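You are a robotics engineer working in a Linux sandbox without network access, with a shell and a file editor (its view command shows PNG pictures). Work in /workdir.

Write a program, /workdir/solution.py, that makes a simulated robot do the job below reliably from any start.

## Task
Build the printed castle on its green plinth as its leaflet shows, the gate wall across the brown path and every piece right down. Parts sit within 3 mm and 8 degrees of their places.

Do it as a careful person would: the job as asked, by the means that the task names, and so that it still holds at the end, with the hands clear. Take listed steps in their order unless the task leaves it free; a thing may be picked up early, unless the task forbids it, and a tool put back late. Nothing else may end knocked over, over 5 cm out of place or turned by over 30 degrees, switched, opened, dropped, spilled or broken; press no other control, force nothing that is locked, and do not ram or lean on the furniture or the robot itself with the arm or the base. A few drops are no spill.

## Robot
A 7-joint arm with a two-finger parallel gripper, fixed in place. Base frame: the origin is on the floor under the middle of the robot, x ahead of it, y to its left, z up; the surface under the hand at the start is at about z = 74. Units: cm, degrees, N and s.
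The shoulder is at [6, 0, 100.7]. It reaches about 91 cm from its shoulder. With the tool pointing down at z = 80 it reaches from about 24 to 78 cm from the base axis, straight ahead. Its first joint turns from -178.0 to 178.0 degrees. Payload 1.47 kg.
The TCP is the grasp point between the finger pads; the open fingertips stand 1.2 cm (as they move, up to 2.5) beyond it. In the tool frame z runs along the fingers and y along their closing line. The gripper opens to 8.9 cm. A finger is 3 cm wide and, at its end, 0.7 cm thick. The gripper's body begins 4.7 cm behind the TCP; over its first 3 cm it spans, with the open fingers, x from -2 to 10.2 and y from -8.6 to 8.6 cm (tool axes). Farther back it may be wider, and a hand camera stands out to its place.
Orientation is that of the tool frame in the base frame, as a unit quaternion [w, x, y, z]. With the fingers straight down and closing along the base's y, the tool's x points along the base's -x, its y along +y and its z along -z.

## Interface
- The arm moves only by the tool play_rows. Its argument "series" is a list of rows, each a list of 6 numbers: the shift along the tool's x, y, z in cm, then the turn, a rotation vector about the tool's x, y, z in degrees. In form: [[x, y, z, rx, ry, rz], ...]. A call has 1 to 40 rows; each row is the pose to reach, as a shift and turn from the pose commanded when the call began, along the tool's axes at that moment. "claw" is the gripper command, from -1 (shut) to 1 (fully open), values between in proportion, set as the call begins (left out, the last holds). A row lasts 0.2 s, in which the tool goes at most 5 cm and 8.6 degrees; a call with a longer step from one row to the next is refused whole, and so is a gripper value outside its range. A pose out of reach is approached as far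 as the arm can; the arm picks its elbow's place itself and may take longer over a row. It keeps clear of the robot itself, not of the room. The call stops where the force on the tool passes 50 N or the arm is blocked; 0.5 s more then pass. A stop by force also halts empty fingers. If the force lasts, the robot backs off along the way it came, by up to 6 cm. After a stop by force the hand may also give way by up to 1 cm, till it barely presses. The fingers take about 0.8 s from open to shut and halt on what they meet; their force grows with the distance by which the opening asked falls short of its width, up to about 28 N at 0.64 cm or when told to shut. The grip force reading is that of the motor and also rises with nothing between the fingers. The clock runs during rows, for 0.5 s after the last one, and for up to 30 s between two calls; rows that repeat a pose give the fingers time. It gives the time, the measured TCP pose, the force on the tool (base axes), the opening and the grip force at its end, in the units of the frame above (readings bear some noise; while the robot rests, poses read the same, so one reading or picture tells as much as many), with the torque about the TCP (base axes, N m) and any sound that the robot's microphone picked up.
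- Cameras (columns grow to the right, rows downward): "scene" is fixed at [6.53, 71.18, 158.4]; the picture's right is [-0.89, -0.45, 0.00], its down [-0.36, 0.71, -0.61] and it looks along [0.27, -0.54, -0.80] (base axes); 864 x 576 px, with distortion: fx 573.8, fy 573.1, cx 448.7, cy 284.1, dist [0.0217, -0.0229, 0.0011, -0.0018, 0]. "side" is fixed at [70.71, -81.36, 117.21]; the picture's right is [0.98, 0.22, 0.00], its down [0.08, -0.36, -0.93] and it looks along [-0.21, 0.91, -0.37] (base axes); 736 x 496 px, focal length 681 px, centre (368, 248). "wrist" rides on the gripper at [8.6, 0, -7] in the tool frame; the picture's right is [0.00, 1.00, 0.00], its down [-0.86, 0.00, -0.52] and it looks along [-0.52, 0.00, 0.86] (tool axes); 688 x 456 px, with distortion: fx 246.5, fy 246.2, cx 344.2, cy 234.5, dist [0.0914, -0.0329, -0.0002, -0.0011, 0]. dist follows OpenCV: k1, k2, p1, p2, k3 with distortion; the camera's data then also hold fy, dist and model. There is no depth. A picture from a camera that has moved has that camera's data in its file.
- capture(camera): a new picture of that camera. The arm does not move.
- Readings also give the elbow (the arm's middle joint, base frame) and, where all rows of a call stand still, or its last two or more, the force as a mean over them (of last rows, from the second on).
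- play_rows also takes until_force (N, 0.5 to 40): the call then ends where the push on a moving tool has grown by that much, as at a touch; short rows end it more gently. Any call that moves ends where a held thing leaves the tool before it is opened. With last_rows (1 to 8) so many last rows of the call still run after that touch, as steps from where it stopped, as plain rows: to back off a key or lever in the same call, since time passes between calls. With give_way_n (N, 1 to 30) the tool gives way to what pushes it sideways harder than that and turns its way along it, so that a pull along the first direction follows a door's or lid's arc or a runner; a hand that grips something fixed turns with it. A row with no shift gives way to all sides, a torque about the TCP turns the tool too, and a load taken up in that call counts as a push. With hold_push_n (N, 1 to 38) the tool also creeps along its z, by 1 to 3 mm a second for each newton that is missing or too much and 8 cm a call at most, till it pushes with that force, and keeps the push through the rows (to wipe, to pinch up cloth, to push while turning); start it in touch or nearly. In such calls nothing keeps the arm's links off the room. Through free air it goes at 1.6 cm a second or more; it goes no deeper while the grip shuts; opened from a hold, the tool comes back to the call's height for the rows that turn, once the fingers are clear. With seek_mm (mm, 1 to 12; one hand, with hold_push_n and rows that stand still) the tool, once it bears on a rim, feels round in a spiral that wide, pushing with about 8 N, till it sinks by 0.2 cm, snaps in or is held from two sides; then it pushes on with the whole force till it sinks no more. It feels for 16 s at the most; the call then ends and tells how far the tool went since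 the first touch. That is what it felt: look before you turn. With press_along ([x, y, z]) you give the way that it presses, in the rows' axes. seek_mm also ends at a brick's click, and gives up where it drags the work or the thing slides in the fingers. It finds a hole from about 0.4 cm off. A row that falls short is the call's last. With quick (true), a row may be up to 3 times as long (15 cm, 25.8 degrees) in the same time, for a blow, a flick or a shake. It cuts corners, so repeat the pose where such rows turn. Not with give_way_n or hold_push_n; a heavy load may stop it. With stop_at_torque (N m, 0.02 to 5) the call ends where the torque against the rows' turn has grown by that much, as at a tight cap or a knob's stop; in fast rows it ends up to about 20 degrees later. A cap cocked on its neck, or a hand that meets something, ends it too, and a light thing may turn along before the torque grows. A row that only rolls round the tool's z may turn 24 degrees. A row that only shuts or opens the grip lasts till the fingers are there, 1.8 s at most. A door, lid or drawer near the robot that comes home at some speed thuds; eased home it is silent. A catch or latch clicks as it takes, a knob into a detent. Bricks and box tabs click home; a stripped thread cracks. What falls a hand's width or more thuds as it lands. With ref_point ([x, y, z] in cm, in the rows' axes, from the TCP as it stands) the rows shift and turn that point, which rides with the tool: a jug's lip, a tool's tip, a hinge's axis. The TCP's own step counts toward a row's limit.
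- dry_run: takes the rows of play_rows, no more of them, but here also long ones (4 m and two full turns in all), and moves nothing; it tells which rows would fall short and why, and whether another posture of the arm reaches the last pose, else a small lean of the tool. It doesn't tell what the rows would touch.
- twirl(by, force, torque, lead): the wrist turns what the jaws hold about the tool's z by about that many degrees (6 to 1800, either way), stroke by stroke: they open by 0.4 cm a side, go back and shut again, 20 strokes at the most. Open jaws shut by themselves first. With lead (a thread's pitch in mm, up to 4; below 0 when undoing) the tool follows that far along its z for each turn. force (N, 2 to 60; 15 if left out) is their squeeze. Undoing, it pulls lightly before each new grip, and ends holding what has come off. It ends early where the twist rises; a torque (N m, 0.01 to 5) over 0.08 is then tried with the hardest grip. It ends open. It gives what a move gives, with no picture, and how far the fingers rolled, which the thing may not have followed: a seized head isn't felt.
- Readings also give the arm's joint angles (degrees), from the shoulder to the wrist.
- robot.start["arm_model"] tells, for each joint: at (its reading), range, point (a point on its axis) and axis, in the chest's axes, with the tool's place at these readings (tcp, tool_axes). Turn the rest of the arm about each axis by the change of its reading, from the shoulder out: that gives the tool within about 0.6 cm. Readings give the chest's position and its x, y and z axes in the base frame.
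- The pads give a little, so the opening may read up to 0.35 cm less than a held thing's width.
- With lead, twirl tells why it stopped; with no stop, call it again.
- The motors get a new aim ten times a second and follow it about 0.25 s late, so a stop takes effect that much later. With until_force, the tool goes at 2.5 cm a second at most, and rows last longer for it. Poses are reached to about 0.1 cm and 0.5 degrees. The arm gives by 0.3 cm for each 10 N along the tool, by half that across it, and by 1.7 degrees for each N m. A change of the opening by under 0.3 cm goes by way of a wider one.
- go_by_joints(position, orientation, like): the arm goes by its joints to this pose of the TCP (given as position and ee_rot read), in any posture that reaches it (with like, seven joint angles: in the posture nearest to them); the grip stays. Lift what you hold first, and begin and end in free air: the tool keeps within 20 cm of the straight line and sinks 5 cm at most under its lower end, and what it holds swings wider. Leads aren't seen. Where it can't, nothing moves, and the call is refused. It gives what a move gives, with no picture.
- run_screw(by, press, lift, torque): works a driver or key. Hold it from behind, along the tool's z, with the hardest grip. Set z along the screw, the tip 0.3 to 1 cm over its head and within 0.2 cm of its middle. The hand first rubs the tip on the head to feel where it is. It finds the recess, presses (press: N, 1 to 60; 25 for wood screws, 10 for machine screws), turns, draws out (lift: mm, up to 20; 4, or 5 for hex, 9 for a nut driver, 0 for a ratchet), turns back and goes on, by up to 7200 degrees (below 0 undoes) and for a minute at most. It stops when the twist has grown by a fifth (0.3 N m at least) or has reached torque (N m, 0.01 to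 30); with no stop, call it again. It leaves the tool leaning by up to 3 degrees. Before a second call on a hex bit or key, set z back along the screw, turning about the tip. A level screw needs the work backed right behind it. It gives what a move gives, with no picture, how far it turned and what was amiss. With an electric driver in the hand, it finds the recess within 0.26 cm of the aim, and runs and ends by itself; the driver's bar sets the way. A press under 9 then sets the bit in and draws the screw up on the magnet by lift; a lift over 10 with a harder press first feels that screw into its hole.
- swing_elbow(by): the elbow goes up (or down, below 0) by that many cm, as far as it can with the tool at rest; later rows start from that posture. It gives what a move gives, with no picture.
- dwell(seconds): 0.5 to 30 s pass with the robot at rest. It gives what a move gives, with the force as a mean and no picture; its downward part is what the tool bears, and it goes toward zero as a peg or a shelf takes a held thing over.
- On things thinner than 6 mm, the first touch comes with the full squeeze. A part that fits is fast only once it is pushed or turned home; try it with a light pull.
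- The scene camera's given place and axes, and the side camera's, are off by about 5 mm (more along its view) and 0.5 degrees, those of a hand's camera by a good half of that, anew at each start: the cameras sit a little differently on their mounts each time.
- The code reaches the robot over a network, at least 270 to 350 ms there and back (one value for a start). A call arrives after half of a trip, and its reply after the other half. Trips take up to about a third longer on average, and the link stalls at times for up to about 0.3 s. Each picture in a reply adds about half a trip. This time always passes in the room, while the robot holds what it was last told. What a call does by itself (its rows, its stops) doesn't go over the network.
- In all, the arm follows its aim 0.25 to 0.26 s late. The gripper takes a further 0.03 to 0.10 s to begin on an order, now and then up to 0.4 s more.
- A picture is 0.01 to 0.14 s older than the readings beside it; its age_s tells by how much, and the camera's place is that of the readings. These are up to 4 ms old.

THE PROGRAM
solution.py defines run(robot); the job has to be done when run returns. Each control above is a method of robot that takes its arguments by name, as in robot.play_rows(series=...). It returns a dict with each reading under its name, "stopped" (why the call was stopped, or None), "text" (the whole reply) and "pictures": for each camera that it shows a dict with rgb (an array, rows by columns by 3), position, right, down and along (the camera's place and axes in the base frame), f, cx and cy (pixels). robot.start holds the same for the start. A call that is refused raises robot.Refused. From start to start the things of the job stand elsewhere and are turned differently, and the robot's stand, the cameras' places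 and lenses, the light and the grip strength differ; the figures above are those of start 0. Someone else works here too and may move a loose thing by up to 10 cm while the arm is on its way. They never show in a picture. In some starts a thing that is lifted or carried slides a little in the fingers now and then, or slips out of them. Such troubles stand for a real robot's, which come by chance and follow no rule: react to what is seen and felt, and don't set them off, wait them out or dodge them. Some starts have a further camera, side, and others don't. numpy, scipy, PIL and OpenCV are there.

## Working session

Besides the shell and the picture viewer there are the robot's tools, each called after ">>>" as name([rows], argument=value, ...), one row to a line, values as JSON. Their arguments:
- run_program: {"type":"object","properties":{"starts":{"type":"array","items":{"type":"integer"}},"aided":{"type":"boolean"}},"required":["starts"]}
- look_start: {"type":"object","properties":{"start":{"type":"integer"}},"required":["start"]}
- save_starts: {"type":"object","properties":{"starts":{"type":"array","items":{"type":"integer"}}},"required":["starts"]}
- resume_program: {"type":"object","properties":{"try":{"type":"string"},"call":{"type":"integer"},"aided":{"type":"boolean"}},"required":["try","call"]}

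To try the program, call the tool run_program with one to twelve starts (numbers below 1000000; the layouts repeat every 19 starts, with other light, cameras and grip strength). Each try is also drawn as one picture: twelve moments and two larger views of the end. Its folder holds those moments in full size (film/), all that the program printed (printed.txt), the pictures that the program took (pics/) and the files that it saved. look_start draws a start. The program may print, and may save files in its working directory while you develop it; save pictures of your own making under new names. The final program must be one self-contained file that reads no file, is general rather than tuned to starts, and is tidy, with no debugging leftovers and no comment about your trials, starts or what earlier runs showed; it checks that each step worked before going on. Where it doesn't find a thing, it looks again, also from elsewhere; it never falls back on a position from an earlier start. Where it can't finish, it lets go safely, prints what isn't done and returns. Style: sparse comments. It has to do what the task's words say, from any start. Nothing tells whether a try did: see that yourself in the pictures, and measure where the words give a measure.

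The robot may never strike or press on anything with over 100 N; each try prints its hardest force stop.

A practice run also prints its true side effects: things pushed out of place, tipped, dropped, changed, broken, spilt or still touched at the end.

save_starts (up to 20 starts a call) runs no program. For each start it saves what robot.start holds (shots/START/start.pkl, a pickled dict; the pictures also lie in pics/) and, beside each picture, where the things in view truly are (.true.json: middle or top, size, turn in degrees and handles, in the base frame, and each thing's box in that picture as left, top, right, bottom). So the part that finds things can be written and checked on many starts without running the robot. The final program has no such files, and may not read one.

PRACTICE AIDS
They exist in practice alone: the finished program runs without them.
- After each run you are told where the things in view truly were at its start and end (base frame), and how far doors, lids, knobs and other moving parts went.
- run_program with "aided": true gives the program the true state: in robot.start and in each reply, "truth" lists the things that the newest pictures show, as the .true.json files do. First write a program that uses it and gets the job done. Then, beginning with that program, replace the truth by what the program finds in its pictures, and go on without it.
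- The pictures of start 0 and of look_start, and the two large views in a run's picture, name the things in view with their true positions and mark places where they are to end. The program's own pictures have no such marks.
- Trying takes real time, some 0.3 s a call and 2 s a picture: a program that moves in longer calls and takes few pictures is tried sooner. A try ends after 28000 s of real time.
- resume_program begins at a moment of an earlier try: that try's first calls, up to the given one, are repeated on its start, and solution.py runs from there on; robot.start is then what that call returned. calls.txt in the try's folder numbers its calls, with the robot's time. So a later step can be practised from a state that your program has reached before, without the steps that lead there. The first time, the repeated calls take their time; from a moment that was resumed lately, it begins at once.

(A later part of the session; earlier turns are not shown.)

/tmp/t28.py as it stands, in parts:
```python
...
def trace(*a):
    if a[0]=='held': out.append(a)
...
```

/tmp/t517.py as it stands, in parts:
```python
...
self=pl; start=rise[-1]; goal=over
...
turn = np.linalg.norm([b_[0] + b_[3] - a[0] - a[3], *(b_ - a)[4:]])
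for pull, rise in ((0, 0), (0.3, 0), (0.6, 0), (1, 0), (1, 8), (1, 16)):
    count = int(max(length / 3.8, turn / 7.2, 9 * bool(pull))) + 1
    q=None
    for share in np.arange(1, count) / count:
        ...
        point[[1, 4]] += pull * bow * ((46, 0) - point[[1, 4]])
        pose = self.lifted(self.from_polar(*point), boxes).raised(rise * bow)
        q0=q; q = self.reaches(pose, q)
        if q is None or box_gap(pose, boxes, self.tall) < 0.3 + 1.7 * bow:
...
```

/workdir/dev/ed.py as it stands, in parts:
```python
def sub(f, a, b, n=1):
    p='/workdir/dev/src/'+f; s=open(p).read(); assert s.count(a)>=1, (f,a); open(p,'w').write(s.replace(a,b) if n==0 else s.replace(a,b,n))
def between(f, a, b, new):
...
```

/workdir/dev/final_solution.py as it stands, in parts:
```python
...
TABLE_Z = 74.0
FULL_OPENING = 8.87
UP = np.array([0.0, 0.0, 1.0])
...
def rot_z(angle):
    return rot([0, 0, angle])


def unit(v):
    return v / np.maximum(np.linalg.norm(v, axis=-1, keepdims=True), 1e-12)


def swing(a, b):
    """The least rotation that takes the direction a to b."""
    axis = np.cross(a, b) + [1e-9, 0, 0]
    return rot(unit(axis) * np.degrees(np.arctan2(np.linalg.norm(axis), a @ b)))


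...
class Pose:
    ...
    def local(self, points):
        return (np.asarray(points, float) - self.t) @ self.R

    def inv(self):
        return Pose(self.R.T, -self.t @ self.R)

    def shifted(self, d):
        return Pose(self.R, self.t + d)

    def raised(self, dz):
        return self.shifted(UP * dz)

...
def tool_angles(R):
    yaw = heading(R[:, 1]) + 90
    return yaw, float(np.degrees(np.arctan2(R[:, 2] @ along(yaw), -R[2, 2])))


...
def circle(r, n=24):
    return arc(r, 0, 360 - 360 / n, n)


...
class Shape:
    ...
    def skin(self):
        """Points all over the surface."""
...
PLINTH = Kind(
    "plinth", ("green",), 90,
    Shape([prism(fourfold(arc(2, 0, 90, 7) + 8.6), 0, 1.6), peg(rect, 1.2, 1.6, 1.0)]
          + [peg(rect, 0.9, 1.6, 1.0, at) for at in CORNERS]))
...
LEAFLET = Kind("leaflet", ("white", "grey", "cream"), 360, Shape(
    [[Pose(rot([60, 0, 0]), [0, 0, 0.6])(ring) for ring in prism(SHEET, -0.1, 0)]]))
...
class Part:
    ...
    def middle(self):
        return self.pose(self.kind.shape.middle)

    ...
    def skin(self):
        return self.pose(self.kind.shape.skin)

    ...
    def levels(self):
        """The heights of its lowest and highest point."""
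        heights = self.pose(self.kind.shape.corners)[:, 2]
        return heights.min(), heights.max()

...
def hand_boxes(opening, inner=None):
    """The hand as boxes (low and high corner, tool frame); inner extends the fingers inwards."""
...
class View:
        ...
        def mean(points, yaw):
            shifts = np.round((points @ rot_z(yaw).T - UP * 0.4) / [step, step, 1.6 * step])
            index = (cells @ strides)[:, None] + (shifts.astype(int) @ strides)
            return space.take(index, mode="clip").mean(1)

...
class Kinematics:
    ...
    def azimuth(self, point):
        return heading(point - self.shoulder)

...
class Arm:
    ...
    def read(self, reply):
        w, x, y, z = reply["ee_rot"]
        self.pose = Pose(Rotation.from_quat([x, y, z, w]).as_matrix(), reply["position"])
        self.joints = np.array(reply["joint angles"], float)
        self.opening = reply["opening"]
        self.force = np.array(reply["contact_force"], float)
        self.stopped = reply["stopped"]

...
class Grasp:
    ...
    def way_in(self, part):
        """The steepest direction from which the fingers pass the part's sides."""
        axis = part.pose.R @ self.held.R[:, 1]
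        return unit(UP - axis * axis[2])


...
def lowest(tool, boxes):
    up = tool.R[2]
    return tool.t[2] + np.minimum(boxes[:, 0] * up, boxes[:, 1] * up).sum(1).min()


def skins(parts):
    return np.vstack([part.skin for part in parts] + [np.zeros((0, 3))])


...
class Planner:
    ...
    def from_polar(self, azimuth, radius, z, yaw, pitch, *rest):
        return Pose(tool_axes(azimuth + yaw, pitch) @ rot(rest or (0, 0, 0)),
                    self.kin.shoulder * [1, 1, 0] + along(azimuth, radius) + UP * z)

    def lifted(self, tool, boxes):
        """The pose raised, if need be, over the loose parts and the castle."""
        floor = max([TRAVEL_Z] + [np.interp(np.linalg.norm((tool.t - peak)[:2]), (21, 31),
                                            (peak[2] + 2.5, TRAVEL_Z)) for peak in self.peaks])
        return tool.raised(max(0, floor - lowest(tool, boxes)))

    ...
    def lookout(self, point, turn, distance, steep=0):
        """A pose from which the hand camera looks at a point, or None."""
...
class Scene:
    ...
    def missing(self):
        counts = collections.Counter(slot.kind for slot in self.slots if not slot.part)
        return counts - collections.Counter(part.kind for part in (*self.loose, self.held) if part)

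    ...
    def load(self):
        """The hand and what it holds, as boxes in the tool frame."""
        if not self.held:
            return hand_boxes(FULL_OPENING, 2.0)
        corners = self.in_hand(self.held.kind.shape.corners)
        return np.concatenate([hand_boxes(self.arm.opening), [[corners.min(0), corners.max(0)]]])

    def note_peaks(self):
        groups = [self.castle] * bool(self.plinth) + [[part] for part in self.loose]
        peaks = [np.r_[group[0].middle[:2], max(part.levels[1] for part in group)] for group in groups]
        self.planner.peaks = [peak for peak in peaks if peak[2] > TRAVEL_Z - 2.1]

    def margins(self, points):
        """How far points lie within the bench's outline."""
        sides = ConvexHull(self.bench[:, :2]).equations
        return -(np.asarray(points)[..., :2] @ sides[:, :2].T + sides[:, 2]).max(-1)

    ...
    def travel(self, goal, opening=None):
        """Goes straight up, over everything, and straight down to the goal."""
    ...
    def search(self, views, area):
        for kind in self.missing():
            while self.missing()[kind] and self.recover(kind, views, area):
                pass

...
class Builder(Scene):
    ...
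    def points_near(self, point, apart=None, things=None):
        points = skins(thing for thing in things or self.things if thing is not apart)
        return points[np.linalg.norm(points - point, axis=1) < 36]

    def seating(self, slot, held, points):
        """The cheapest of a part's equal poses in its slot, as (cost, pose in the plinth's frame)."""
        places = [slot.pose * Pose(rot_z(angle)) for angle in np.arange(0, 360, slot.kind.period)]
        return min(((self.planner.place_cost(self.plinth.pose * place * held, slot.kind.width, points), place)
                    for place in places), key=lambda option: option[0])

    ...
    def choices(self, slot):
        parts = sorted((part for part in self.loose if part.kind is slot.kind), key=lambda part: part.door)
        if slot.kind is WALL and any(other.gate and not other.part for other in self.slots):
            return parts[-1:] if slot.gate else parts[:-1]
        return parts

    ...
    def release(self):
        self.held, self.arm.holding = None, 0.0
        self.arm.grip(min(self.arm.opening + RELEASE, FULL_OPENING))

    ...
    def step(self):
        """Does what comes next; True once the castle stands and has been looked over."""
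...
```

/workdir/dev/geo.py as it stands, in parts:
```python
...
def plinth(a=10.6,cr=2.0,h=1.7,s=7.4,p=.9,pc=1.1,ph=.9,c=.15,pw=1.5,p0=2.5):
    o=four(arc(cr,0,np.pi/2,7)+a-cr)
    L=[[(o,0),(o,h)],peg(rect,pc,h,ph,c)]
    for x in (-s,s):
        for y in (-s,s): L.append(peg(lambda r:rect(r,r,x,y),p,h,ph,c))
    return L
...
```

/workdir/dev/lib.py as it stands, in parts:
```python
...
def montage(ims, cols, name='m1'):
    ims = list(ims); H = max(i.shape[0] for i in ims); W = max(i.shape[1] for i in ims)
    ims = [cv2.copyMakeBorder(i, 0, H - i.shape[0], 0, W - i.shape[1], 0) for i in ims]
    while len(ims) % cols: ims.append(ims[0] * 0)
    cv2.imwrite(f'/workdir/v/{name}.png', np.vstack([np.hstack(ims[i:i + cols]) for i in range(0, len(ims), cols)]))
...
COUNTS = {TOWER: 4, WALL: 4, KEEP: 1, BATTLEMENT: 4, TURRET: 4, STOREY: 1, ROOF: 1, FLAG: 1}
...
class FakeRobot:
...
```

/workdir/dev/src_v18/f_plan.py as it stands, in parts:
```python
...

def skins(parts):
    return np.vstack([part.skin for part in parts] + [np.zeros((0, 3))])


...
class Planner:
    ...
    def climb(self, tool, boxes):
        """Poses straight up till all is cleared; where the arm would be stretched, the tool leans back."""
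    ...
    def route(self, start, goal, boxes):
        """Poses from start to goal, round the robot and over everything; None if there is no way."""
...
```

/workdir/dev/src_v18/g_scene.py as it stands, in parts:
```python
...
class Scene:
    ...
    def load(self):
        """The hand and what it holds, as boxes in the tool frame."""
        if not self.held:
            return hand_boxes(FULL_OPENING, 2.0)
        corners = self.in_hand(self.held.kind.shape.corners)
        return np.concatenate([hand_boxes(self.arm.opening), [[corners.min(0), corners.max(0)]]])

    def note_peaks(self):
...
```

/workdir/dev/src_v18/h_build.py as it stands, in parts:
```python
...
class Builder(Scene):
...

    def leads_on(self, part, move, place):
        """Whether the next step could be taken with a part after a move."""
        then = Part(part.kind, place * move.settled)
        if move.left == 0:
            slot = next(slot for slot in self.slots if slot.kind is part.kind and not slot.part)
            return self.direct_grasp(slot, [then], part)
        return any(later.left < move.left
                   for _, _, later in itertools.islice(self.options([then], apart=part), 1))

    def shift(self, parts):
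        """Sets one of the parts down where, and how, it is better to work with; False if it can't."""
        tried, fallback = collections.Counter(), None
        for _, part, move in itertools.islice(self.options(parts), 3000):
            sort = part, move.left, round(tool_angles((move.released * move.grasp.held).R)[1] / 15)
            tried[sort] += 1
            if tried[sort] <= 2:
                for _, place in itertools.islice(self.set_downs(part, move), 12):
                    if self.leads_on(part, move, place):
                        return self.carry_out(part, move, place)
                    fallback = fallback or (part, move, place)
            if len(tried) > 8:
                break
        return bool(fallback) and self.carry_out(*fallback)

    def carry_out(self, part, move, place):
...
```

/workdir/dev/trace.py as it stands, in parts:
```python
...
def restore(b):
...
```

```bash
cd /workdir; cat dev/src/b_parts.py; cat dev/src/d_tumbled.py
```

```text
# ---------------------------------------------------------------- shapes

def circle(r, n=24):
    return arc(r, 0, 360 - 360 / n, n)


def arc(r, first, last, n):
    a = np.radians(np.linspace(first, last, n))
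    return r * np.c_[np.cos(a), np.sin(a)]


def rect(a, b=None, x=0.0, y=0.0):
    b = a if b is None else b
    return np.array([[a, -b], [a, b], [-a, b], [-a, -b]]) + [x, y]


def turned(outline, angle):
    return outline @ rot_z(angle)[:2, :2].T


def fourfold(quarter):
    return np.vstack([turned(quarter, 90 * k) for k in range(4)])


def loft(*levels):
    return [np.c_[outline, np.full(len(outline), z)] for outline, z in levels]


def prism(outline, bottom, top):
    return loft((outline, bottom), (outline, top))


def peg(profile, r, z, height=0.8, at=(0, 0)):
    return loft((profile(r) + at, z), (profile(r) + at, z + height - 0.15),
                (profile(r - 0.15) + at, z + height))


def socket(outline):
    return prism(outline, 0, 0.01)


class Shape:
    """A solid made of lofts, each a stack of outlines."""

    def __init__(self, lofts):
        edges, faces = [], []
        for rings in lofts:
            normals = []
            for a, b in zip(rings, rings[1:]):
                a2, b2 = np.roll(a, -1, 0), np.roll(b, -1, 0)
                normals.append(unit(np.cross(b2 - a, b - a2)))
                faces += [np.stack([a, a2, b2], 1), np.stack([a, b2, b], 1)]
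                edges.append(np.stack([a, b, np.roll(normals[-1], 1, 0), normals[-1]], 1))
            axis = np.tile(unit(rings[-1].mean(0) - rings[0].mean(0)), (len(rings[0]), 1))
            for ring, below, above in zip(rings, [-axis] + normals, normals + [axis]):
                edges.append(np.stack([ring, np.roll(ring, -1, 0), below, above], 1))
            for ring in (rings[0], rings[-1]):
                middle = np.tile(ring.mean(0), (len(ring), 1))
                faces.append(np.stack([ring, np.roll(ring, -1, 0), middle], 1))
        self.edges, self.faces = np.vstack(edges), np.vstack(faces)
        long = np.linalg.norm(self.edges[:, 0] - self.edges[:, 1], axis=1) > 1.5
        self.sharp = (self.edges[:, 2] * self.edges[:, 3]).sum(1) < np.where(long, 0.86, 0.75)
        self.corners = np.vstack([ring for rings in lofts for ring in rings])
        self.splits = np.cumsum([sum(map(len, rings)) for rings in lofts])[:-1]
        self.middle = (self.corners.min(0) + self.corners.max(0)) / 2
        self.radius = np.linalg.norm(self.corners - self.middle, axis=1).max()
        self.height = self.corners[:, 2].max()

    def skin(self):
        """Points all over the surface."""
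        spacing = max(0.5, self.radius / 20)
        points = []
        for face in self.faces:
            n = int(np.linalg.norm(face - np.roll(face, 1, 0), axis=1).max() / spacing) + 1
            shares = [(i, j, n - i - j) for i in range(n + 1) for j in range(n + 1 - i)]
            points.append(np.array(shares) @ face / n)
        points = np.vstack([self.corners] + points)
        return points[np.unique(np.round(points / spacing), axis=0, return_index=True)[1]]

    def hides(self, eye, points):
        rays = points - eye
        length = np.linalg.norm(rays, axis=1)
        near = np.linalg.norm(np.cross(self.middle - eye, rays), axis=1) < self.radius * length
        if near.any():
            a, b, c = np.moveaxis(self.faces - eye, 1, 0)
            sides = np.cross(a, b), np.cross(b, c), np.cross(c, a)
            volume = (sides[0] * c).sum(1)
            u, v, w = (rays[near] @ (side.T * np.sign(volume)) for side in sides)
            before = (u + v + w) * (1 - 0.06 / length[near, None]) > np.abs(volume)
            near[near] = ((u >= 0) & (v >= 0) & (w >= 0) & before).any(1)
        return near


@dataclass(eq=False)
class Kind:
    name: str
    colours: tuple
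    period: float           # the turn after which it looks the same
    shape: Shape
    width: float = 0.0      # between the fingers
    tips: float = 0.0       # height of the fingertips over its foot
    grip_period: float = 0  # the turn between two ways to grip it; 0 if it is round
    depth: float = 0.8      # how far it goes onto its seat
    face: tuple = ()        # where the pads can bear: half the width, lowest and highest level
    lean: float = 0.0       # the lean from which it safely drops back on its foot

    def resembles(self, other):
        return bool(set(self.colours) & set(other.colours))


CORNERS = [(7.5, 7.5), (-7.5, 7.5), (-7.5, -7.5), (7.5, -7.5)]
TOWER_OUTLINE = fourfold(np.vstack([[[1.55, -0.34], [1.55, 0.34]], arc(2.2, 8.9, 81.1, 6)]))

PLINTH = Kind(
    "plinth", ("green",), 90,
    Shape([prism(fourfold(arc(2, 0, 90, 7) + 8.6), 0, 1.6), peg(rect, 1.2, 1.6, 1.0)]
          + [peg(rect, 0.9, 1.6, 1.0, at) for at in CORNERS]))
TOWER = Kind(
    "tower", ("grey", "white"), 90,
    Shape([prism(TOWER_OUTLINE, 0, 7), peg(circle, 1.0, 7), socket(rect(1.0))]),
    width=4.4, tips=3.2, depth=1.0, face=(0, 0, 7), lean=14)
WALL = Kind(
    "wall", ("grey", "white", "brown"), 180,
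    Shape([prism(rect(5.24, 0.7), 0, 4.4)]
          + [prism(rect(0.31, 0.28, x), 0, 4.4) for x in (-5.55, 5.55)]
          + [prism(rect(0.5, 0.7, x), 4.4, 5.2) for x in (-4, -2, 0, 2, 4)]),
    width=1.4, tips=2.0, grip_period=180, depth=7.0, face=(5.2, 0, 4.4))
KEEP = Kind(
    "keep", ("grey", "white"), 90,
    Shape([prism(rect(2.6), 0, 6.6), peg(rect, 1.0, 6.6), socket(rect(1.3))]),
    width=5.2, tips=3.5, grip_period=90, depth=1.0, face=(2.6, 0, 6.6), lean=20)
BATTLEMENT = Kind(
    "battlement", ("white", "cream"), 45,
    Shape([loft((circle(2.2), 0), (circle(2.7), 0.65), (circle(2.7), 1.5)),
           peg(circle, 0.8, 1.5), socket(circle(1.1))]
          + [prism(turned(rect(0.19, 0.49, 2.46), 45 * k), 1.5, 2.2) for k in range(8)]),
    width=5.4, tips=0.35, face=(0, 0.65, 1.5), lean=76)
TURRET = Kind(
    "turret", ("blue",), 90,
    Shape([loft((circle(1.8), 0), (circle(1.8), 2.4), (circle(0.12), 6)), socket(circle(0.9))]),
    width=3.6, tips=1.05, face=(0, 0, 2.4), lean=24)
STOREY = Kind(
    "storey", ("cream", "white", "timber"), 90,
    Shape([prism(rect(2.3), 0, 3.8), peg(rect, 0.8, 3.8), socket(rect(1.1))]),
    width=4.6, tips=0.8, grip_period=90, face=(2.3, 0, 3.8), lean=32)
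ROOF = Kind(
    "roof", ("red",), 90,
    Shape([loft((rect(2.6), 0), (rect(2.6), 1.1), (rect(0.8), 4)),
           peg(circle, 0.35, 4, 0.85), socket(rect(0.9))]),
    width=5.2, tips=0.2, grip_period=90, depth=0.85, face=(2.6, 0, 1.1), lean=45)
FLAG = Kind(
    "flag", ("yellow",), 360,
    Shape([prism(circle(0.75), 0, 1.6), prism(circle(0.2, 12), 1.6, 4.9),
           [np.array([[0.2, y, 3.35], [0.2, y, 4.65], [2.2, y, 4.0]]) for y in (-0.07, 0.07)]]),
    width=1.5, tips=0.3, grip_period=180, depth=0.85, face=(0, 0, 1.6), lean=10)
SHEET = fourfold(np.c_[np.ones(6), np.arange(-1, 1, 1 / 3)]) * [21, 15] + [0, 15]
LEAFLET = Kind("leaflet", ("white", "grey", "cream"), 360, Shape(
    [[Pose(rot([60, 0, 0]), [0, 0, 0.6])(ring) for ring in prism(SHEET, -0.1, 0)]]))
LEAFLET_FOOT = Kind("leaflet", LEAFLET.colours, 180, Shape([prism(rect(21, 2.5), 0, 1)]))


@dataclass(eq=False)
class Part:
    kind: Kind
    pose: Pose
    door: float = 0.0  # evidence that a wall is the gate wall

    @property
    def middle(self):
        return self.pose(self.kind.shape.middle)

    @property
    def skin(self):
        return self.pose(self.kind.shape.skin)

    @property
    def levels(self):
        """The heights of its lowest and highest point."""
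        heights = self.pose(self.kind.shape.corners)[:, 2]
        return heights.min(), heights.max()

    @property
    def standing(self):
        return self.pose.tilt < 1 and abs(self.pose.t[2] - TABLE_Z) < 0.1

    def turned(self, R):
        """Its pose after a turn about its middle."""
        return Pose(R @ self.pose.R, self.middle + R @ (self.pose.t - self.middle))

    def hides(self, eye, points):
        return self.kind.shape.hides(self.pose.local(eye), self.pose.local(points))


def finger_reach(opening):
    """How far the fingertips stand beyond the TCP."""
    return np.sqrt(5.5 ** 2 - (opening / 2 - 0.89) ** 2) - 3.0


def hand_boxes(opening, inner=None):
    """The hand as boxes (low and high corner, tool frame); inner extends the fingers inwards."""
    y, z = opening / 2, finger_reach(opening)
    y0, z0 = (y, z) if inner is None else (inner / 2, finger_reach(inner))
    finger = np.array([[[-1.5, y0, z - 1.25], [1.5, y + 0.7, z0]],
                       [[-1.5, y0, z - 4.0], [1.5, y + 1.35, z0 - 1.25]],
                       [[-1.6, y + 0.2, z - 5.4], [1.6, y + 2.0, z - 3.9]],
                       [[-1.6, y, z - 7.0], [1.6, y + 3.3, z - 4.9]],
                       [[-1.9, y, z - 10.0], [1.9, min(y + 5, 8.6), z - 6.3]]])
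    body = [[[-2.2, -5.2, -8], [2.2, 5.2, -4.7]], [[-3.8, -5.2, -16], [3.8, 5.2, -7]],
            [[-6.2, -3, -12], [-3, 3, -8]], [[7.2, -1.6, -10], [10.8, 1.6, -6.3]],
            [[3, -1.6, -14], [9.5, 1.6, -9]], [[-5, -5, -30], [5, 5, -16]]]
    return np.concatenate([finger, np.sort(finger * [1, -1, 1], axis=1), body])


def fingers(opening, tool):
    """What the hand camera sees of the hand, a little enlarged."""
    lofts = []
    for low, high in hand_boxes(opening)[:11] + [[-0.1] * 3, [0.1] * 3]:
        lofts.append(prism(rect(*(high - low)[:2] / 2, *(high + low)[:2] / 2), low[2], high[2]))
    return Part(Kind("hand", (), 360, Shape(lofts)), tool)




# ---------------------------------------------------------------- finding fallen parts

MARGIN = 100  # pixels round a painted picture


def alike(kind, parts):
    return [part for part in parts if part.kind.resembles(kind)]


def paint(view, kind, known):
    """Above zero where a picture has the kind's colours, and zero where that tells nothing."""
    shade = ["grey"] * ("white" in kind.colours)
    image = 2 * view.share({*kind.colours, *shade}) - 1
    covered = view.cover([part for part in known if part.kind is not PLINTH])
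    image[covered] = np.maximum(image[covered], -0.3)
    image[view.cover([view.hand, *alike(kind, known)], 1)] = 0
    image[-BODY_ROWS:] = 0
    return np.pad(image, MARGIN)


def match_outline(part, views, paints, span):
    """Shifts a part to where its outlines hold the most paint; returns how much, in cm2."""
    shifts = (np.indices((9, 9, 9)).reshape(3, -1).T - 4) * span / 4
    total = 20 * np.minimum(part.levels[0] + shifts[:, 2] - TABLE_Z + span / 4, 0)
    for view, image in zip(views, paints):
        (rows, columns), mask = view.outline(part)
        moves = view.project(part.middle + shifts) - view.project(part.middle[None])
        moves = np.clip(np.round(moves), -MARGIN, MARGIN).astype(int)
        (left, top), (right, bottom) = moves.min(0) + MARGIN, moves.max(0) + MARGIN
        patch = image[rows.start + top:rows.stop + bottom, columns.start + left:columns.stop + right]
        sums = cv2.matchTemplate(patch, np.float32(mask), cv2.TM_CCORR)
        scale = max(view.camera.local(part.middle)[2], 0) / view.focal[0]
        total += sums[tuple((moves - moves.min(0)).T[::-1])] * scale ** 2 / len(views)
    part.pose = part.pose.shifted(shifts[total.argmax()])
    return total.max()


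def attitudes(kind):
    """Rotations about 30 degrees apart that cover all ways in which a part can lie."""
    spins = np.arange(0, kind.period, 30) if kind.grip_period else [0]
    return [rot_z(yaw) @ rot([0, tilt, 0]) @ rot_z(spin)
            for tilt in range(0, 181, 30) for spin in spins
            for yaw in np.linspace(0, 360, max(1, round(12 * np.sin(np.radians(tilt)))), endpoint=False)]


def settle(part):
    """Rounds off a pose that is nearly level or nearly on the bench."""
    up = part.pose.R[2]
    part.pose = part.turned(swing(part.pose.R @ unit(up * (abs(up) > 0.07)), UP))
    if abs(part.levels[0] - TABLE_Z) < 0.3:
        part.pose = part.pose.raised(TABLE_Z - part.levels[0])


def fit_fallen(kind, point, views, known):
    """The best pose for a part of a kind near a point, as (share of its edges found, part)."""
    paints = [paint(view, kind, known) for view in views]

    def matched(pose, span):
        part = Part(kind, pose)
        return match_outline(part, views, paints, span), part

    def score(item):
        return item[0]

    def fitted(pose):
        probe = Part(kind, pose)
        if kind in (TOWER, BATTLEMENT):
            scan(probe, views[:4], known, 0.3, kind.period / 2, probe.pose)
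        shifts = (0, -1, 1) if kind is WALL else (0,)
        edges = best_fit(probe, [probe.pose * flat(x, 0, 0) for x in shifts], views, known, ANYWHERE)
        seen, whole = (sum(len(edge_points(probe, view, others)[0]) for view in views) for others in (known, []))
        edges *= min(1, seen / (0.3 * whole + 1))
        share = match_outline(probe, views, paints, 0) / max(max(map(score, results)), 0.1)
        trace("candidate fallen", kind.name, probe.pose, share, edges)
        return edges + 0.3 * np.clip(share, 0, 1), edges, probe

    guesses = [matched(Pose(R, point - R @ kind.shape.middle), 2.0) for R in attitudes(kind)]
    results = []
    for area, part in sorted(guesses, key=score, reverse=True)[:14]:
        for step in (16, 12, 8, 4):
            turns = step * np.vstack([np.zeros(3), np.eye(3), -np.eye(3)]) @ part.pose.R.T
            area, part = max((matched(part.turned(rot(turn)), step / 20) for turn in turns), key=score)
        results.append((area, part))
    fits = [fitted(matched(part.turned(rot(part.pose.R @ flip)), 0.8)[1].pose)
            for _, part in sorted(results, key=score, reverse=True)[:6]
            for flip in ([0, 0, 0], [180, 0, 0])]  # outlines hardly tell top from bottom
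    random = np.random.default_rng(0)
    for attempt in range(30):  # in shade the colours mislead, so the edges must find their way
        fits.sort(key=score, reverse=True)
        if not 0.25 < fits[0][1] < 0.66:
            break
        part = fits[attempt % 3][2]
        fits.append(fitted(part.turned(rot(random.normal(0, 14, 3))).shifted(random.normal(0, 0.4, 3))))
    return max(fits, key=score)[1:]


def likely_places(kind, views, area, known, bench):
    """Yields the points round which the pictures have most of a kind's colours."""
    masks = [view.cover([view.hand, *alike(kind, known)], 2) for view in views]
    step = 0.5 if np.ptp(area, axis=0).max() < 60 else 0.8
    cell, low = np.array([step, step, 1.6 * step]), np.array([*area[0], TABLE_Z + 0.4])
    top = max(part.levels[1] for part in known if part.kind is not LEAFLET) + 3
    shape = np.ceil((np.r_[area[1], top] - low) / cell).astype(int)
    space = hull(kind, views, masks, low, shape, step)
    around = ndimage.gaussian_filter(space, kind.shape.radius / cell * [1, 1, 0.3], mode="nearest")
    space = ndimage.gaussian_filter(space, kind.face[2] / 7 / cell + 0.6, mode="nearest") - 0.7 * around.clip(0)
    cells = low + np.indices(shape).reshape(3, -1).T * cell
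    beyond = cKDTree(bench[:, :2]).query(cells[::shape[2], :2])[0].reshape(*shape[:2], 1)
    space = (space - np.clip(0.15 * (beyond - 3), 0, 0.65)).ravel() - 0.005 * (cells[:, 2] - TABLE_Z)
    while space.max() > 0.2:
        near = np.linalg.norm(cells - cells[space.argmax()], axis=1) < kind.shape.radius
        point = np.average(cells[near], 0, (space[near] - space.max() / 2).clip(0))
        trace("candidate peak", kind.name, point, space.max())
        space[near] = 0
        yield point


def identify(kinds, point, views, known):
    """The part, of one of the kinds, that lies near a point, as (share of its edges found, part)."""
    best = 0, None
    for kind in kinds:
        showing = nearest_views(Part(kind, Pose(None, point - kind.shape.middle)), views, 6)
        if len(showing) > 1 and best[0] < 0.7:
            edges, part = fit_fallen(kind, point, showing, known)
            if edges > best[0] and not any(overlap(part, other) for other in known):
                best = edges, part
    return best
```

```bash
cd /workdir; cat > dev/mc.py <<'E'
import os, sys
os.environ['OMP_NUM_THREADS']='1'; os.environ['OPENBLAS_NUM_THREADS']='1'
exec(open('/workdir/dev/lib.py').read())
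cv2.setNumThreads(1)
def rests(kind):
    P = kind.shape.corners; H = ConvexHull(P); com = kind.shape.skin.mean(0); out=[]
    for eq in np.unique(np.round(H.equations,3)+0., axis=0):
        n = unit(eq[:3]); h = P@n; on = P[h>h.max()-0.03]
        R = swing(-n, UP); xy = (on@R.T)[:,:2]
        try: E = ConvexHull(xy).equations
        except Exception: continue
        m = -(E[:,:2]@(R@com)[:2]+E[:,2]).max()
        if m>0.1: out.append((m/(h.max()-com@n), R))
    return out
RESTS = {k: rests(k) for k in COUNTS}
class Sim(Builder):
    def setup(self):
        arm=self.arm; self.log=[]
        arm.joints = np.zeros(7)
        def move(*goals, opening=None, **o):
            arm.pose = goals[-1]
            if opening is not None: arm.opening=opening
        arm.move=move
        def grip(o, rows=3): arm.opening=o
        arm.grip=grip
    def look_over(self, point):
        self.note_peaks()
        poses=[p for p in [self.planner.lookout(point, t, 25) for t in (-110,0,110)] if p is not None]
        for p in poses:
            try: self.travel(p, FULL_OPENING)
            except Trouble: self.log.append('skip')
    def pick(self, part, grasp):
        tool, way = part.pose * grasp.tool, grasp.way_in(part)
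        clear = way * (part.levels[1] + 2.5 - lowest(tool, hand_boxes(grasp.opening, grasp.width)))
        self.planner.failures.append(tool)
        self.log.append('pick %s %d' % (part.kind.name, tool_angles(tool.R)[1]))
        self.travel(tool.shifted(clear), grasp.opening)
        self.arm.pose = tool; self.arm.opening = grasp.width
        self.planner.failures.pop(); self.loose.remove(part)
        self.held = part; self.in_hand = grasp.held.inv(); part.pose = tool*self.in_hand
    def measure_held(self, v): return True
    def look(self):
        if self.held: self.held.pose = self.arm.pose*self.in_hand
    def put_down(self, pose, settled):
        part=self.held
        self.log.append('put %d' % tool_angles((pose*self.in_hand.inv()).R)[1])
        self.travel((pose * self.in_hand.inv()).raised(2))
        self.arm.pose = pose*self.in_hand.inv()
        part.pose = settled; self.loose.append(part); self.doubts.append(part.middle); self.release()
    def seat(self, slot):
        part=self.held
        _, place = self.seating(slot, self.in_hand.inv(), self.points_near(self.plinth.pose(slot.pose.t)))
        goal = self.plinth.pose * place * self.in_hand.inv()
        self.note_peaks(); self.log.append('seat')
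        self.travel(self.planner.lifted(goal.raised(slot.kind.depth + 2.5), self.load()))
        part.pose, slot.part = self.plinth.pose * place, part
        self.release(); self.arm.pose = goal.raised(slot.kind.depth+4)
FILES = {}
for f in glob.glob('/workdir/runs/03[4-9]_start*/state_*.pkl'):
    FILES.setdefault(int(f.split('start')[1].split('/')[0]) % 19, []).append(f)
def case(seed):
    global _STATE
    rng = np.random.default_rng(seed)
    while True:
        L = sorted(FILES)[rng.integers(len(FILES))]; f = sorted(FILES[L])[rng.integers(len(FILES[L]))]
        _STATE = pickle.load(open(f,'rb'))
        if not _STATE['plinth'] or not len(_STATE.get('bench',[])): continue
        r = FakeRobot(L); r.start.update(_STATE['start']); b = Sim(r); restore(b); b.doubts=[]
        slot = next((s for s in b.slots if not s.part), None)
        if not slot or b.missing() or not all(p.standing for p in b.loose): continue
        break
    b.setup(); b.checked=list(b.loose)
    parts=b.choices(slot); part=min(parts, key=lambda p: np.linalg.norm(p.middle-b.plinth.middle))
    home, seat = part.middle, b.plinth.pose(slot.pose.t)
    w = np.array([m for m,_ in RESTS[part.kind]])**.5
    others=[t for t in b.things if t is not part]; tree=cKDTree(skins(t for t in others if t is not b.plinth)); base=cKDTree(b.plinth.skin)
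    for _ in range(500):
        R = rot_z(rng.uniform(0,360)) @ RESTS[part.kind][rng.choice(len(w), p=w/w.sum())][1]
        xy = (home + (seat-home)*rng.uniform()**2)[:2] + rng.normal(0,4.5,2)
        part.pose = Pose(R); loc = b.plinth.pose.local(np.r_[xy,74])
        on = abs(loc[:2]).max() < 9.5
        part.pose = part.pose.shifted(np.r_[xy-part.middle[:2], TABLE_Z+1.6*on-part.levels[0]])
        if on and rng.random()<.8: continue
        if b.margins(part.middle)>1.5 and tree.query(part.skin)[0].min()>0.45 and (on or base.query(part.skin)[0].min()>0.45) \
           and not any(np.linalg.norm(part.middle-t.middle)<2.5 for t in others): break
    b.arm.pose = b.planner.from_polar(b.arm.kin.azimuth(part.middle), 45, 100, 0, 0)
    return b, slot, part, on, f
def play(seed):
    b, slot, part, on, f = case(seed)
    desc = f'{seed} L{int(f.split("start")[1].split("/")[0])%19} {slot.name} tilt {part.pose.tilt:.0f} r {np.linalg.norm((part.middle-b.arm.kin.shoulder)[:2]):.0f} loc {abs(b.plinth.pose.local(part.middle)[:2]).max():.0f}'
    idle=0; t=time.time(); tr=0
    while idle<30 and not slot.part:
        try: b.step()
        except Trouble as e: b.log.append('!'+str(e)); idle+=3; tr+=1
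        idle+=1
    print('OK  ' if slot.part and not tr else 'ROUGH' if slot.part else 'FAIL', desc, '%.0fs'%(time.time()-t), '|', '; '.join(b.log)[:260], flush=True)
if __name__=='__main__':
    for s in (range(*map(int, sys.argv[1].split(':'))) if ':' in sys.argv[1] else map(int, sys.argv[1:])): play(s)
E
(timeout 560 python3 dev/mc.py 0:1000:2 > /tmp/a0.txt 2>&1 & timeout 560 python3 dev/mc.py 1:1000:2 > /tmp/a1.txt 2>&1; wait); cat /tmp/a0.txt /tmp/a1.txt | cut -d' ' -f1 | sort | uniq -c; grep -hv "^OK" /tmp/a0.txt /tmp/a1.txt | cut -c1-200 | head -70
```

```text
      6 FAIL
    148 OK
FAIL 30 L4 storey tilt 90 r 79 loc 24 144s | !the storey can't be gripped; !the storey can't be gripped; !the storey can't be gripped; !the storey can't be gripped; !the storey can't be gripped; !the 
FAIL 36 L8 keep tilt 90 r 83 loc 27 47s | !the keep can't be gripped; !the keep can't be gripped; !the keep can't be gripped; !the keep can't be gripped; !the keep can't be gripped; !the keep can't be
FAIL 104 L8 keep tilt 90 r 85 loc 32 55s | !the keep can't be gripped; !the keep can't be gripped; !the keep can't be gripped; !the keep can't be gripped; !the keep can't be gripped; !the keep can't b
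FAIL 21 L7 keep tilt 90 r 84 loc 41 146s | !the keep can't be gripped; !the keep can't be gripped; !the keep can't be gripped; !the keep can't be gripped; !the keep can't be gripped; !the keep can't b
FAIL 87 L12 turret tilt 90 r 67 loc 13 72s | !the turret can't be gripped; !the turret can't be gripped; !the turret can't be gripped; !the turret can't be gripped; !the turret can't be gripped; !the 
FAIL 93 L6 battlement tilt 90 r 64 loc 14 113s | !the battlement can't be gripped; !the battlement can't be gripped; !the battlement can't be gripped; !the battlement can't be gripped; !the battlement
```

```bash
cd /workdir; cat > /tmp/sl.py <<'E'
import glob,re,math
for d in sorted(glob.glob('/workdir/runs/0[23][0-9]_start*')):
    try: L=open(d+'/trace.txt').read().split('\n')
    except: continue
    if any('dev drop' in l for l in L): continue
    home=None
    for i,l in enumerate(L):
        m=re.search(r'(STEP|NOTE move) (?:gate )?(\w+) (?:[\d.]+ )?<([-\d.]+) ([-\d.]+)',l)
        if m: home=(float(m[3]),float(m[4]))
        m=re.search(r'TROUBLE slip (\w+) <([-\d.]+) ([-\d.]+) ([-\d.]+)',l)
        if m:
            f=None
            for l2 in L[i:]:
                f=re.search(r' found %s <([-\d.]+) ([-\d.]+) ([-\d.]+) yaw \S+ tilt ([\d.]+)'%m[1],l2)
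                if f or 'STEP' in l2: break
            if f:
                x,y,z,t=map(float,f.groups())
                print(d[-14:],m[1].ljust(10),'home r %.0f'%math.hypot(home[0]-6,home[1]),'hand z',m[4],'hand-home %.0f'%math.hypot(float(m[2])-home[0],float(m[3])-home[1]),'| found r %.0f z %.1f tilt %.0f moved %.0f'%(math.hypot(x-6,y),z,t,math.hypot(x-home[0],y-home[1])))
            else: print(d[-14:],m[1],'not found')
E
python3 /tmp/sl.py
```

```text
s/030_start400 tower      home r 41 hand z 86.14 hand-home 26 | found r 52 z 74.0 tilt 0 moved 19
s/030_start400 turret     home r 49 hand z 91.01 hand-home 3 | found r 49 z 74.0 tilt 0 moved 0
s/030_start406 tower      home r 82 hand z 85.78 hand-home 0 | found r 81 z 76.2 tilt 90 moved 2
s/030_start409 storey     home r 64 hand z 84.63 hand-home 3 | found r 70 z 76.3 tilt 90 moved 7
s/031_start412 tower      home r 29 hand z 85.49 hand-home 0 | found r 29 z 74.0 tilt 0 moved 1
s/031_start412 tower      home r 29 hand z 85.35 hand-home 0 | found r 85 z 74.0 tilt 0 moved 63
s/031_start412 tower      home r 74 hand z 84.16 hand-home 25 | found r 49 z 74.0 tilt 0 moved 25
s/031_start415 wall       home r 60 hand z 85.59 hand-home 1 | found r 60 z 74.7 tilt 90 moved 2
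s/031_start424 storey     home r 78 hand z 85.99 hand-home 0 | found r 78 z 74.0 tilt 0 moved 2
s/031_start424 storey     home r 78 hand z 84.95 hand-home 0 | found r 78 z 74.0 tilt 0 moved 1
s/036_start415 battlement home r 60 hand z 87.41 hand-home 13 | found r 66 z 76.3 tilt 180 moved 15
s/036_start415 roof       home r 76 hand z 84.73 hand-home 0 | found r 76 z 74.0 tilt 7 moved 1
s/036_start415 roof       home r 54 hand z 88.67 hand-home 2 | found r 52 z 76.8 tilt 122 moved 3
/037_start1034 battlement home r 52 hand z 87.72 hand-home 27 | found r 54 z 74.0 tilt 0 moved 22
/037_start1052 keep       home r 85 hand z 88.66 hand-home 53 | found r 70 z 76.6 tilt 90 moved 48
s/037_start441 battlement home r 52 hand z 83.92 hand-home 0 | found r 51 z 74.0 tilt 0 moved 1
s/037_start441 turret     home r 60 hand z 84.24 hand-home 1 | found r 72 z 76.6 tilt 115 moved 18
s/037_start441 turret     home r 52 hand z 76.47 hand-home 3 | found r 50 z 75.8 tilt 90 moved 12
s/037_start441 turret not found
s/037_start442 wall       home r 47 hand z 84.14 hand-home 0 | found r 47 z 74.0 tilt 0 moved 0
s/037_start442 battlement home r 42 hand z 87.21 hand-home 11 | found r 48 z 76.3 tilt 180 moved 6
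s/037_start442 battlement home r 48 hand z 87.66 hand-home 0 | found r 47 z 76.3 tilt 180 moved 1
s/037_start442 battlement home r 80 hand z 86.20 hand-home 4 | found r 77 z 74.0 tilt 0 moved 3
s/037_start442 turret     home r 71 hand z 85.98 hand-home 4 | found r 71 z 74.0 tilt 0 moved 0
s/037_start442 turret     home r 55 hand z 85.38 hand-home 11 | found r 54 z 74.0 tilt 0 moved 3
s/038_start412 storey     home r 79 hand z 92.77 hand-home 28 | found r 57 z 74.0 tilt 0 moved 22
s/038_start441 tower      home r 55 hand z 84.17 hand-home 11 | found r 63 z 76.2 tilt 90 moved 9
s/038_start441 wall       home r 65 hand z 85.23 hand-home 0 | found r 65 z 74.0 tilt 0 moved 0
s/038_start441 battlement home r 70 hand z 87.57 hand-home 13 | found r 66 z 76.3 tilt 180 moved 8
s/038_start444 wall       home r 76 hand z 88.17 hand-home 0 | found r 77 z 74.0 tilt 0 moved 1
s/038_start444 wall       home r 77 hand z 88.79 hand-home 0 | found r 76 z 74.0 tilt 0 moved 1
s/038_start447 wall       home r 62 hand z 85.89 hand-home 0 | found r 61 z 74.0 tilt 0 moved 1
s/038_start447 keep       home r 68 hand z 86.04 hand-home 13 | found r 72 z 74.0 tilt 0 moved 9
s/038_start449 turret     home r 72 hand z 93.48 hand-home 2 | found r 72 z 74.0 tilt 0 moved 1
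s/038_start449 turret     home r 54 hand z 84.21 hand-home 0 | found r 63 z 75.8 tilt 90 moved 9
s/038_start449 turret     home r 63 hand z 75.95 hand-home 22 | found r 50 z 74.0 tilt 0 moved 16
s/038_start450 tower      home r 75 hand z 79.78 hand-home 51 | found r 43 z 75.6 tilt 0 moved 51
s/038_start450 storey     home r 50 hand z 90.72 hand-home 0 | found r 57 z 76.3 tilt 90 moved 8
s/038_start450 storey     home r 50 hand z 91.29 hand-home 0 | found r 44 z 76.3 tilt 90 moved 10
s/038_start450 roof       home r 47 hand z 84.20 hand-home 10 | found r 58 z 74.0 tilt 0 moved 11
s/038_start450 roof       home r 58 hand z 84.30 hand-home 1 | found r 57 z 74.0 tilt 0 moved 1
```

```bash
cd /workdir; cat dev/ed.py; cp -r dev/src dev/src_v18b; python3 - <<'E'
import re
def sub(f,a,b):
    p='/workdir/dev/src/'+f; s=open(p).read(); assert s.count(a)==1,(f,a,s.count(a)); open(p,'w').write(s.replace(a,b))
sub('g_scene.py','''        if not self.held:
            return hand_boxes(FULL_OPENING, 2.0)
        corners = self.in_hand(self.held.kind.shape.corners)
        return np.concatenate([hand_boxes(self.arm.opening), [[corners.min(0), corners.max(0)]]])
''','''        if not self.held:
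            return hand_boxes(FULL_OPENING, 2.0)
        return loaded_boxes(self.arm.opening, self.held.kind, self.in_hand)
''')
sub('f_plan.py','''def skins(parts):''','''def loaded_boxes(opening, kind, in_hand):
    corners = in_hand(kind.shape.corners)
    return np.concatenate([hand_boxes(opening), [[corners.min(0), corners.max(0)]]])


def skins(parts):''')
sub('h_build.py','''    def leads_on(self, part, move, place):''','''    def has_way(self, part, move, place):
        """Whether the arm can get from the grasp of a move to its set-down."""
        grasp = move.grasp
        boxes = loaded_boxes(grasp.width, part.kind, grasp.held.inv())
        ends = [self.planner.climb(pose * grasp.held, boxes)[-1] for pose in (part.pose, place * move.released)]
        return self.planner.route(*ends, boxes) is not None

    def leads_on(self, part, move, place):''')
sub('h_build.py','''                    if self.leads_on(part, move, place):
                        return self.carry_out(part, move, place)
                    fallback = fallback or (part, move, place)
''','''                    if self.has_way(part, move, place):
                        if self.leads_on(part, move, place):
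                            return self.carry_out(part, move, place)
                        fallback = fallback or (part, move, place)
''')
sub('h_build.py','''        tried, fallback = collections.Counter(), None
''','''        self.note_peaks()
        tried, fallback = collections.Counter(), None
''')
E
python3 /tmp/t517.py 2>&1 | head -7
```

```text
def sub(f, a, b, n=1):
    p='/workdir/dev/src/'+f; s=open(p).read(); assert s.count(a)>=1, (f,a); open(p,'w').write(s.replace(a,b) if n==0 else s.replace(a,b,n))
def between(f, a, b, new):
    p='/workdir/dev/src/'+f; s=open(p).read(); i=s.index(a); j=s.index(b,i) if b else len(s); open(p,'w').write(s[:i]+new+s[j:])
t 1.631852626800537
0 [50.68 42.8  77.18] (19.878450617059357, -17.99999998051808) [59.66 47.96 80.18] (19.999999999999986, 64.99999999999999)
aside []
[ 43.78  61.89  91.24 -23.9  -18.     0.     0.    -0.  ] [41.1  53.39  0.   44.55  6.5  98.85 21.27]
[ 41.8   71.98  91.09 -21.8   65.     0.     0.    -0.  ] [  44.43   32.51    0.     97.98 -119.76   25.57  133.24] 3.0
True
[[-166.  166.]
```

```bash
cd /workdir; grep -c skip /tmp/a0.txt /tmp/a1.txt; grep -h skip /tmp/a0.txt /tmp/a1.txt | cut -c1-200 | head -20; echo; cat /tmp/a0.txt /tmp/a1.txt | awk -F'|' '{n=gsub(/pick/,"",$2); split($1,a," "); k=a[4]=="gate"?"wall":a[4]; c[k]++; s[k]+=n; if(n>m[k])m[k]=n} END{for(k in c) print k, c[k], s[k]/c[k], m[k]}'; grep -h "put [567][0-9]" /tmp/a0.txt | cut -c1-200 | head -10
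```

```text
/tmp/a0.txt:0
/tmp/a1.txt:1
OK   111 L10 gate wall tilt 90 r 53 loc 29 8s | pick wall -34; put 56; pick wall -25; put 64; skip; pick wall 0; seat

flag 8 2.375 3
turret 31 1.96774 3
battlement 36 1.88889 3
keep 11 1.63636 3
tower 25 2.4 4
storey 12 2.08333 3
wall 21 2.71429 4
roof 10 2.2 3
OK   2 L15 turret tilt 90 r 60 loc 44 3s | pick turret -26; put 56; pick turret 0; seat
OK   6 L9 keep tilt 155 r 63 loc 16 7s | pick keep -18; put 47; pick keep -1; put 68; pick keep 0; seat
OK   12 L12 gate wall tilt 90 r 57 loc 26 4s | pick wall -34; put 56; pick wall -49; put 40; pick wall 0; seat
OK   18 L16 roof tilt 122 r 62 loc 27 2s | pick roof -25; put 58; pick roof 0; seat
OK   20 L16 turret tilt 115 r 44 loc 31 3s | pick turret -34; put 56; pick turret 0; seat
OK   22 L14 turret tilt 90 r 67 loc 20 4s | pick turret -10; put 64; pick turret 0; seat
OK   34 L4 storey tilt 90 r 68 loc 15 4s | pick storey -1; put 63; pick storey 0; seat
OK   46 L10 turret tilt 115 r 43 loc 25 3s | pick turret -33; put 56; pick turret 0; seat
OK   54 L7 tower tilt 90 r 63 loc 25 1s | pick tower -34; put 55; pick tower 0; seat
OK   68 L10 tower tilt 180 r 70 loc 18 5s | pick tower -42; put 48; pick tower -26; put 57; pick tower 0; seat
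```

```bash
cd /workdir; python3 - <<'E'
exec(open('/workdir/dev/ed.py').read())
sub('f_plan.py','''        for pull, rise in ((0, 0), (0.3, 0), (0.6, 0), (1, 0), (1, 8), (1, 16)):
            count = int(max(length / 3.8, turn / 7.2, 9 * bool(pull))) + 1
''','''        for swerve, (pull, rise) in itertools.product(  # a swerve goes round the pose with a straight wrist
                (0, 35, -35), ((0, 0), (0.3, 0), (0.6, 0), (1, 0), (1, 8), (1, 16))):
            count = int(max(length / 3.8, (turn + 2 * abs(swerve)) / 7.2, 9 * bool(pull))) + 1
''')
sub('f_plan.py','''                pose = self.lifted(self.from_polar(*point), boxes).raised(rise * bow)
''','''                point[3] += swerve * bow
                pose = self.lifted(self.from_polar(*point), boxes).raised(rise * bow)
''')
s=open('/workdir/dev/mc.py').read()
s=s.replace("idle+=3; tr+=1\n","idle+=3+30*('gripped' in str(e)); tr+=1\n")
open('/workdir/dev/mc.py','w').write(s)
E
python3 /tmp/t517.py 2>&1 | head -6; python3 dev/mc.py 111; (timeout 540 python3 dev/mc.py 200:2000:2 > /tmp/b0.txt 2>&1 & timeout 540 python3 dev/mc.py 201:2000:2 > /tmp/b1.txt 2>&1; wait); cat /tmp/b0.txt /tmp/b1.txt | cut -d' ' -f1 | sort | uniq -c; grep -hv "^OK" /tmp/b0.txt /tmp/b1.txt | cut -c1-200 | head -70; grep -h skip /tmp/b?.txt | cut -c1-200
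```

```text
t 1.4162383079528809
0 [50.68 42.8  77.18] (19.878450617059357, -17.99999998051808) [51.   43.23 80.18] (60.0, 65.0)
aside []
[ 43.78  61.89  91.24 -23.9  -18.     0.     0.    -0.  ] [41.1  53.39  0.   44.55  6.5  98.85 21.27]
[43.87 62.41 91.3  16.13 65.   -0.    0.   -0.  ] [  41.42   16.65    0.    119.93  139.07   26.15 -150.2 ] 3.0
True
OK   111 L10 gate wall tilt 90 r 53 loc 29 10s | pick wall -34; put 56; pick wall -25; put 64; pick wall 0; seat
      5 FAIL
    220 OK
FAIL 274 L10 flag tilt 90 r 75 loc 38 0s | !the flag can't be gripped
FAIL 284 L6 turret tilt 90 r 67 loc 15 10s | !the turret can't be gripped
FAIL 408 L8 tower tilt 90 r 76 loc 26 2s | !the tower can't be gripped
FAIL 203 L7 keep tilt 90 r 81 loc 27 24s | !the keep can't be gripped
FAIL 219 L5 turret tilt 90 r 38 loc 12 9s | !the turret can't be gripped
```

```bash
cd /workdir; cat > dev/mcdraw.py <<'E'
import sys
args=sys.argv[1:]; src=open('/workdir/dev/mc.py').read(); exec(src[:src.index("if __name__")])
ims=[]
for s in map(int,args):
    b,slot,part,on,f=case(s)
    im=np.full((300,300,3),255,np.uint8); c=part.middle[:2]; k=7
    P=lambda p:(int(150-(p[1]-c[1])*k),int(150-(p[0]-c[0])*k))
    for t in b.things:
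        for p in sorted(t.skin.tolist(), key=lambda p:p[2]):
            h=min(255,int((p[2]-74)*16))
            cv2.circle(im,P(p),2 if t.kind not in (PLINTH,LEAFLET) else 3,(0,h,255) if t is part else (0,160,0) if t is b.plinth else (200,h,0),-1)
    d=unit(b.arm.kin.shoulder[:2]-c); cv2.arrowedLine(im,P(c+d*6),P(c+d*14),(0,0,0),2)
    cv2.putText(im,f'{s} {part.kind.name} r{np.linalg.norm(c-b.arm.kin.shoulder[:2]):.0f}',(3,14),0,.5,(0,0,0),2); cv2.rectangle(im,(0,0),(299,299),(0,0,0))
    ims.append(im)
montage(ims,4)
E
python3 dev/mcdraw.py 30 36 104 21 87 93 274 284 408 203 219
```

```text
(no output)
```

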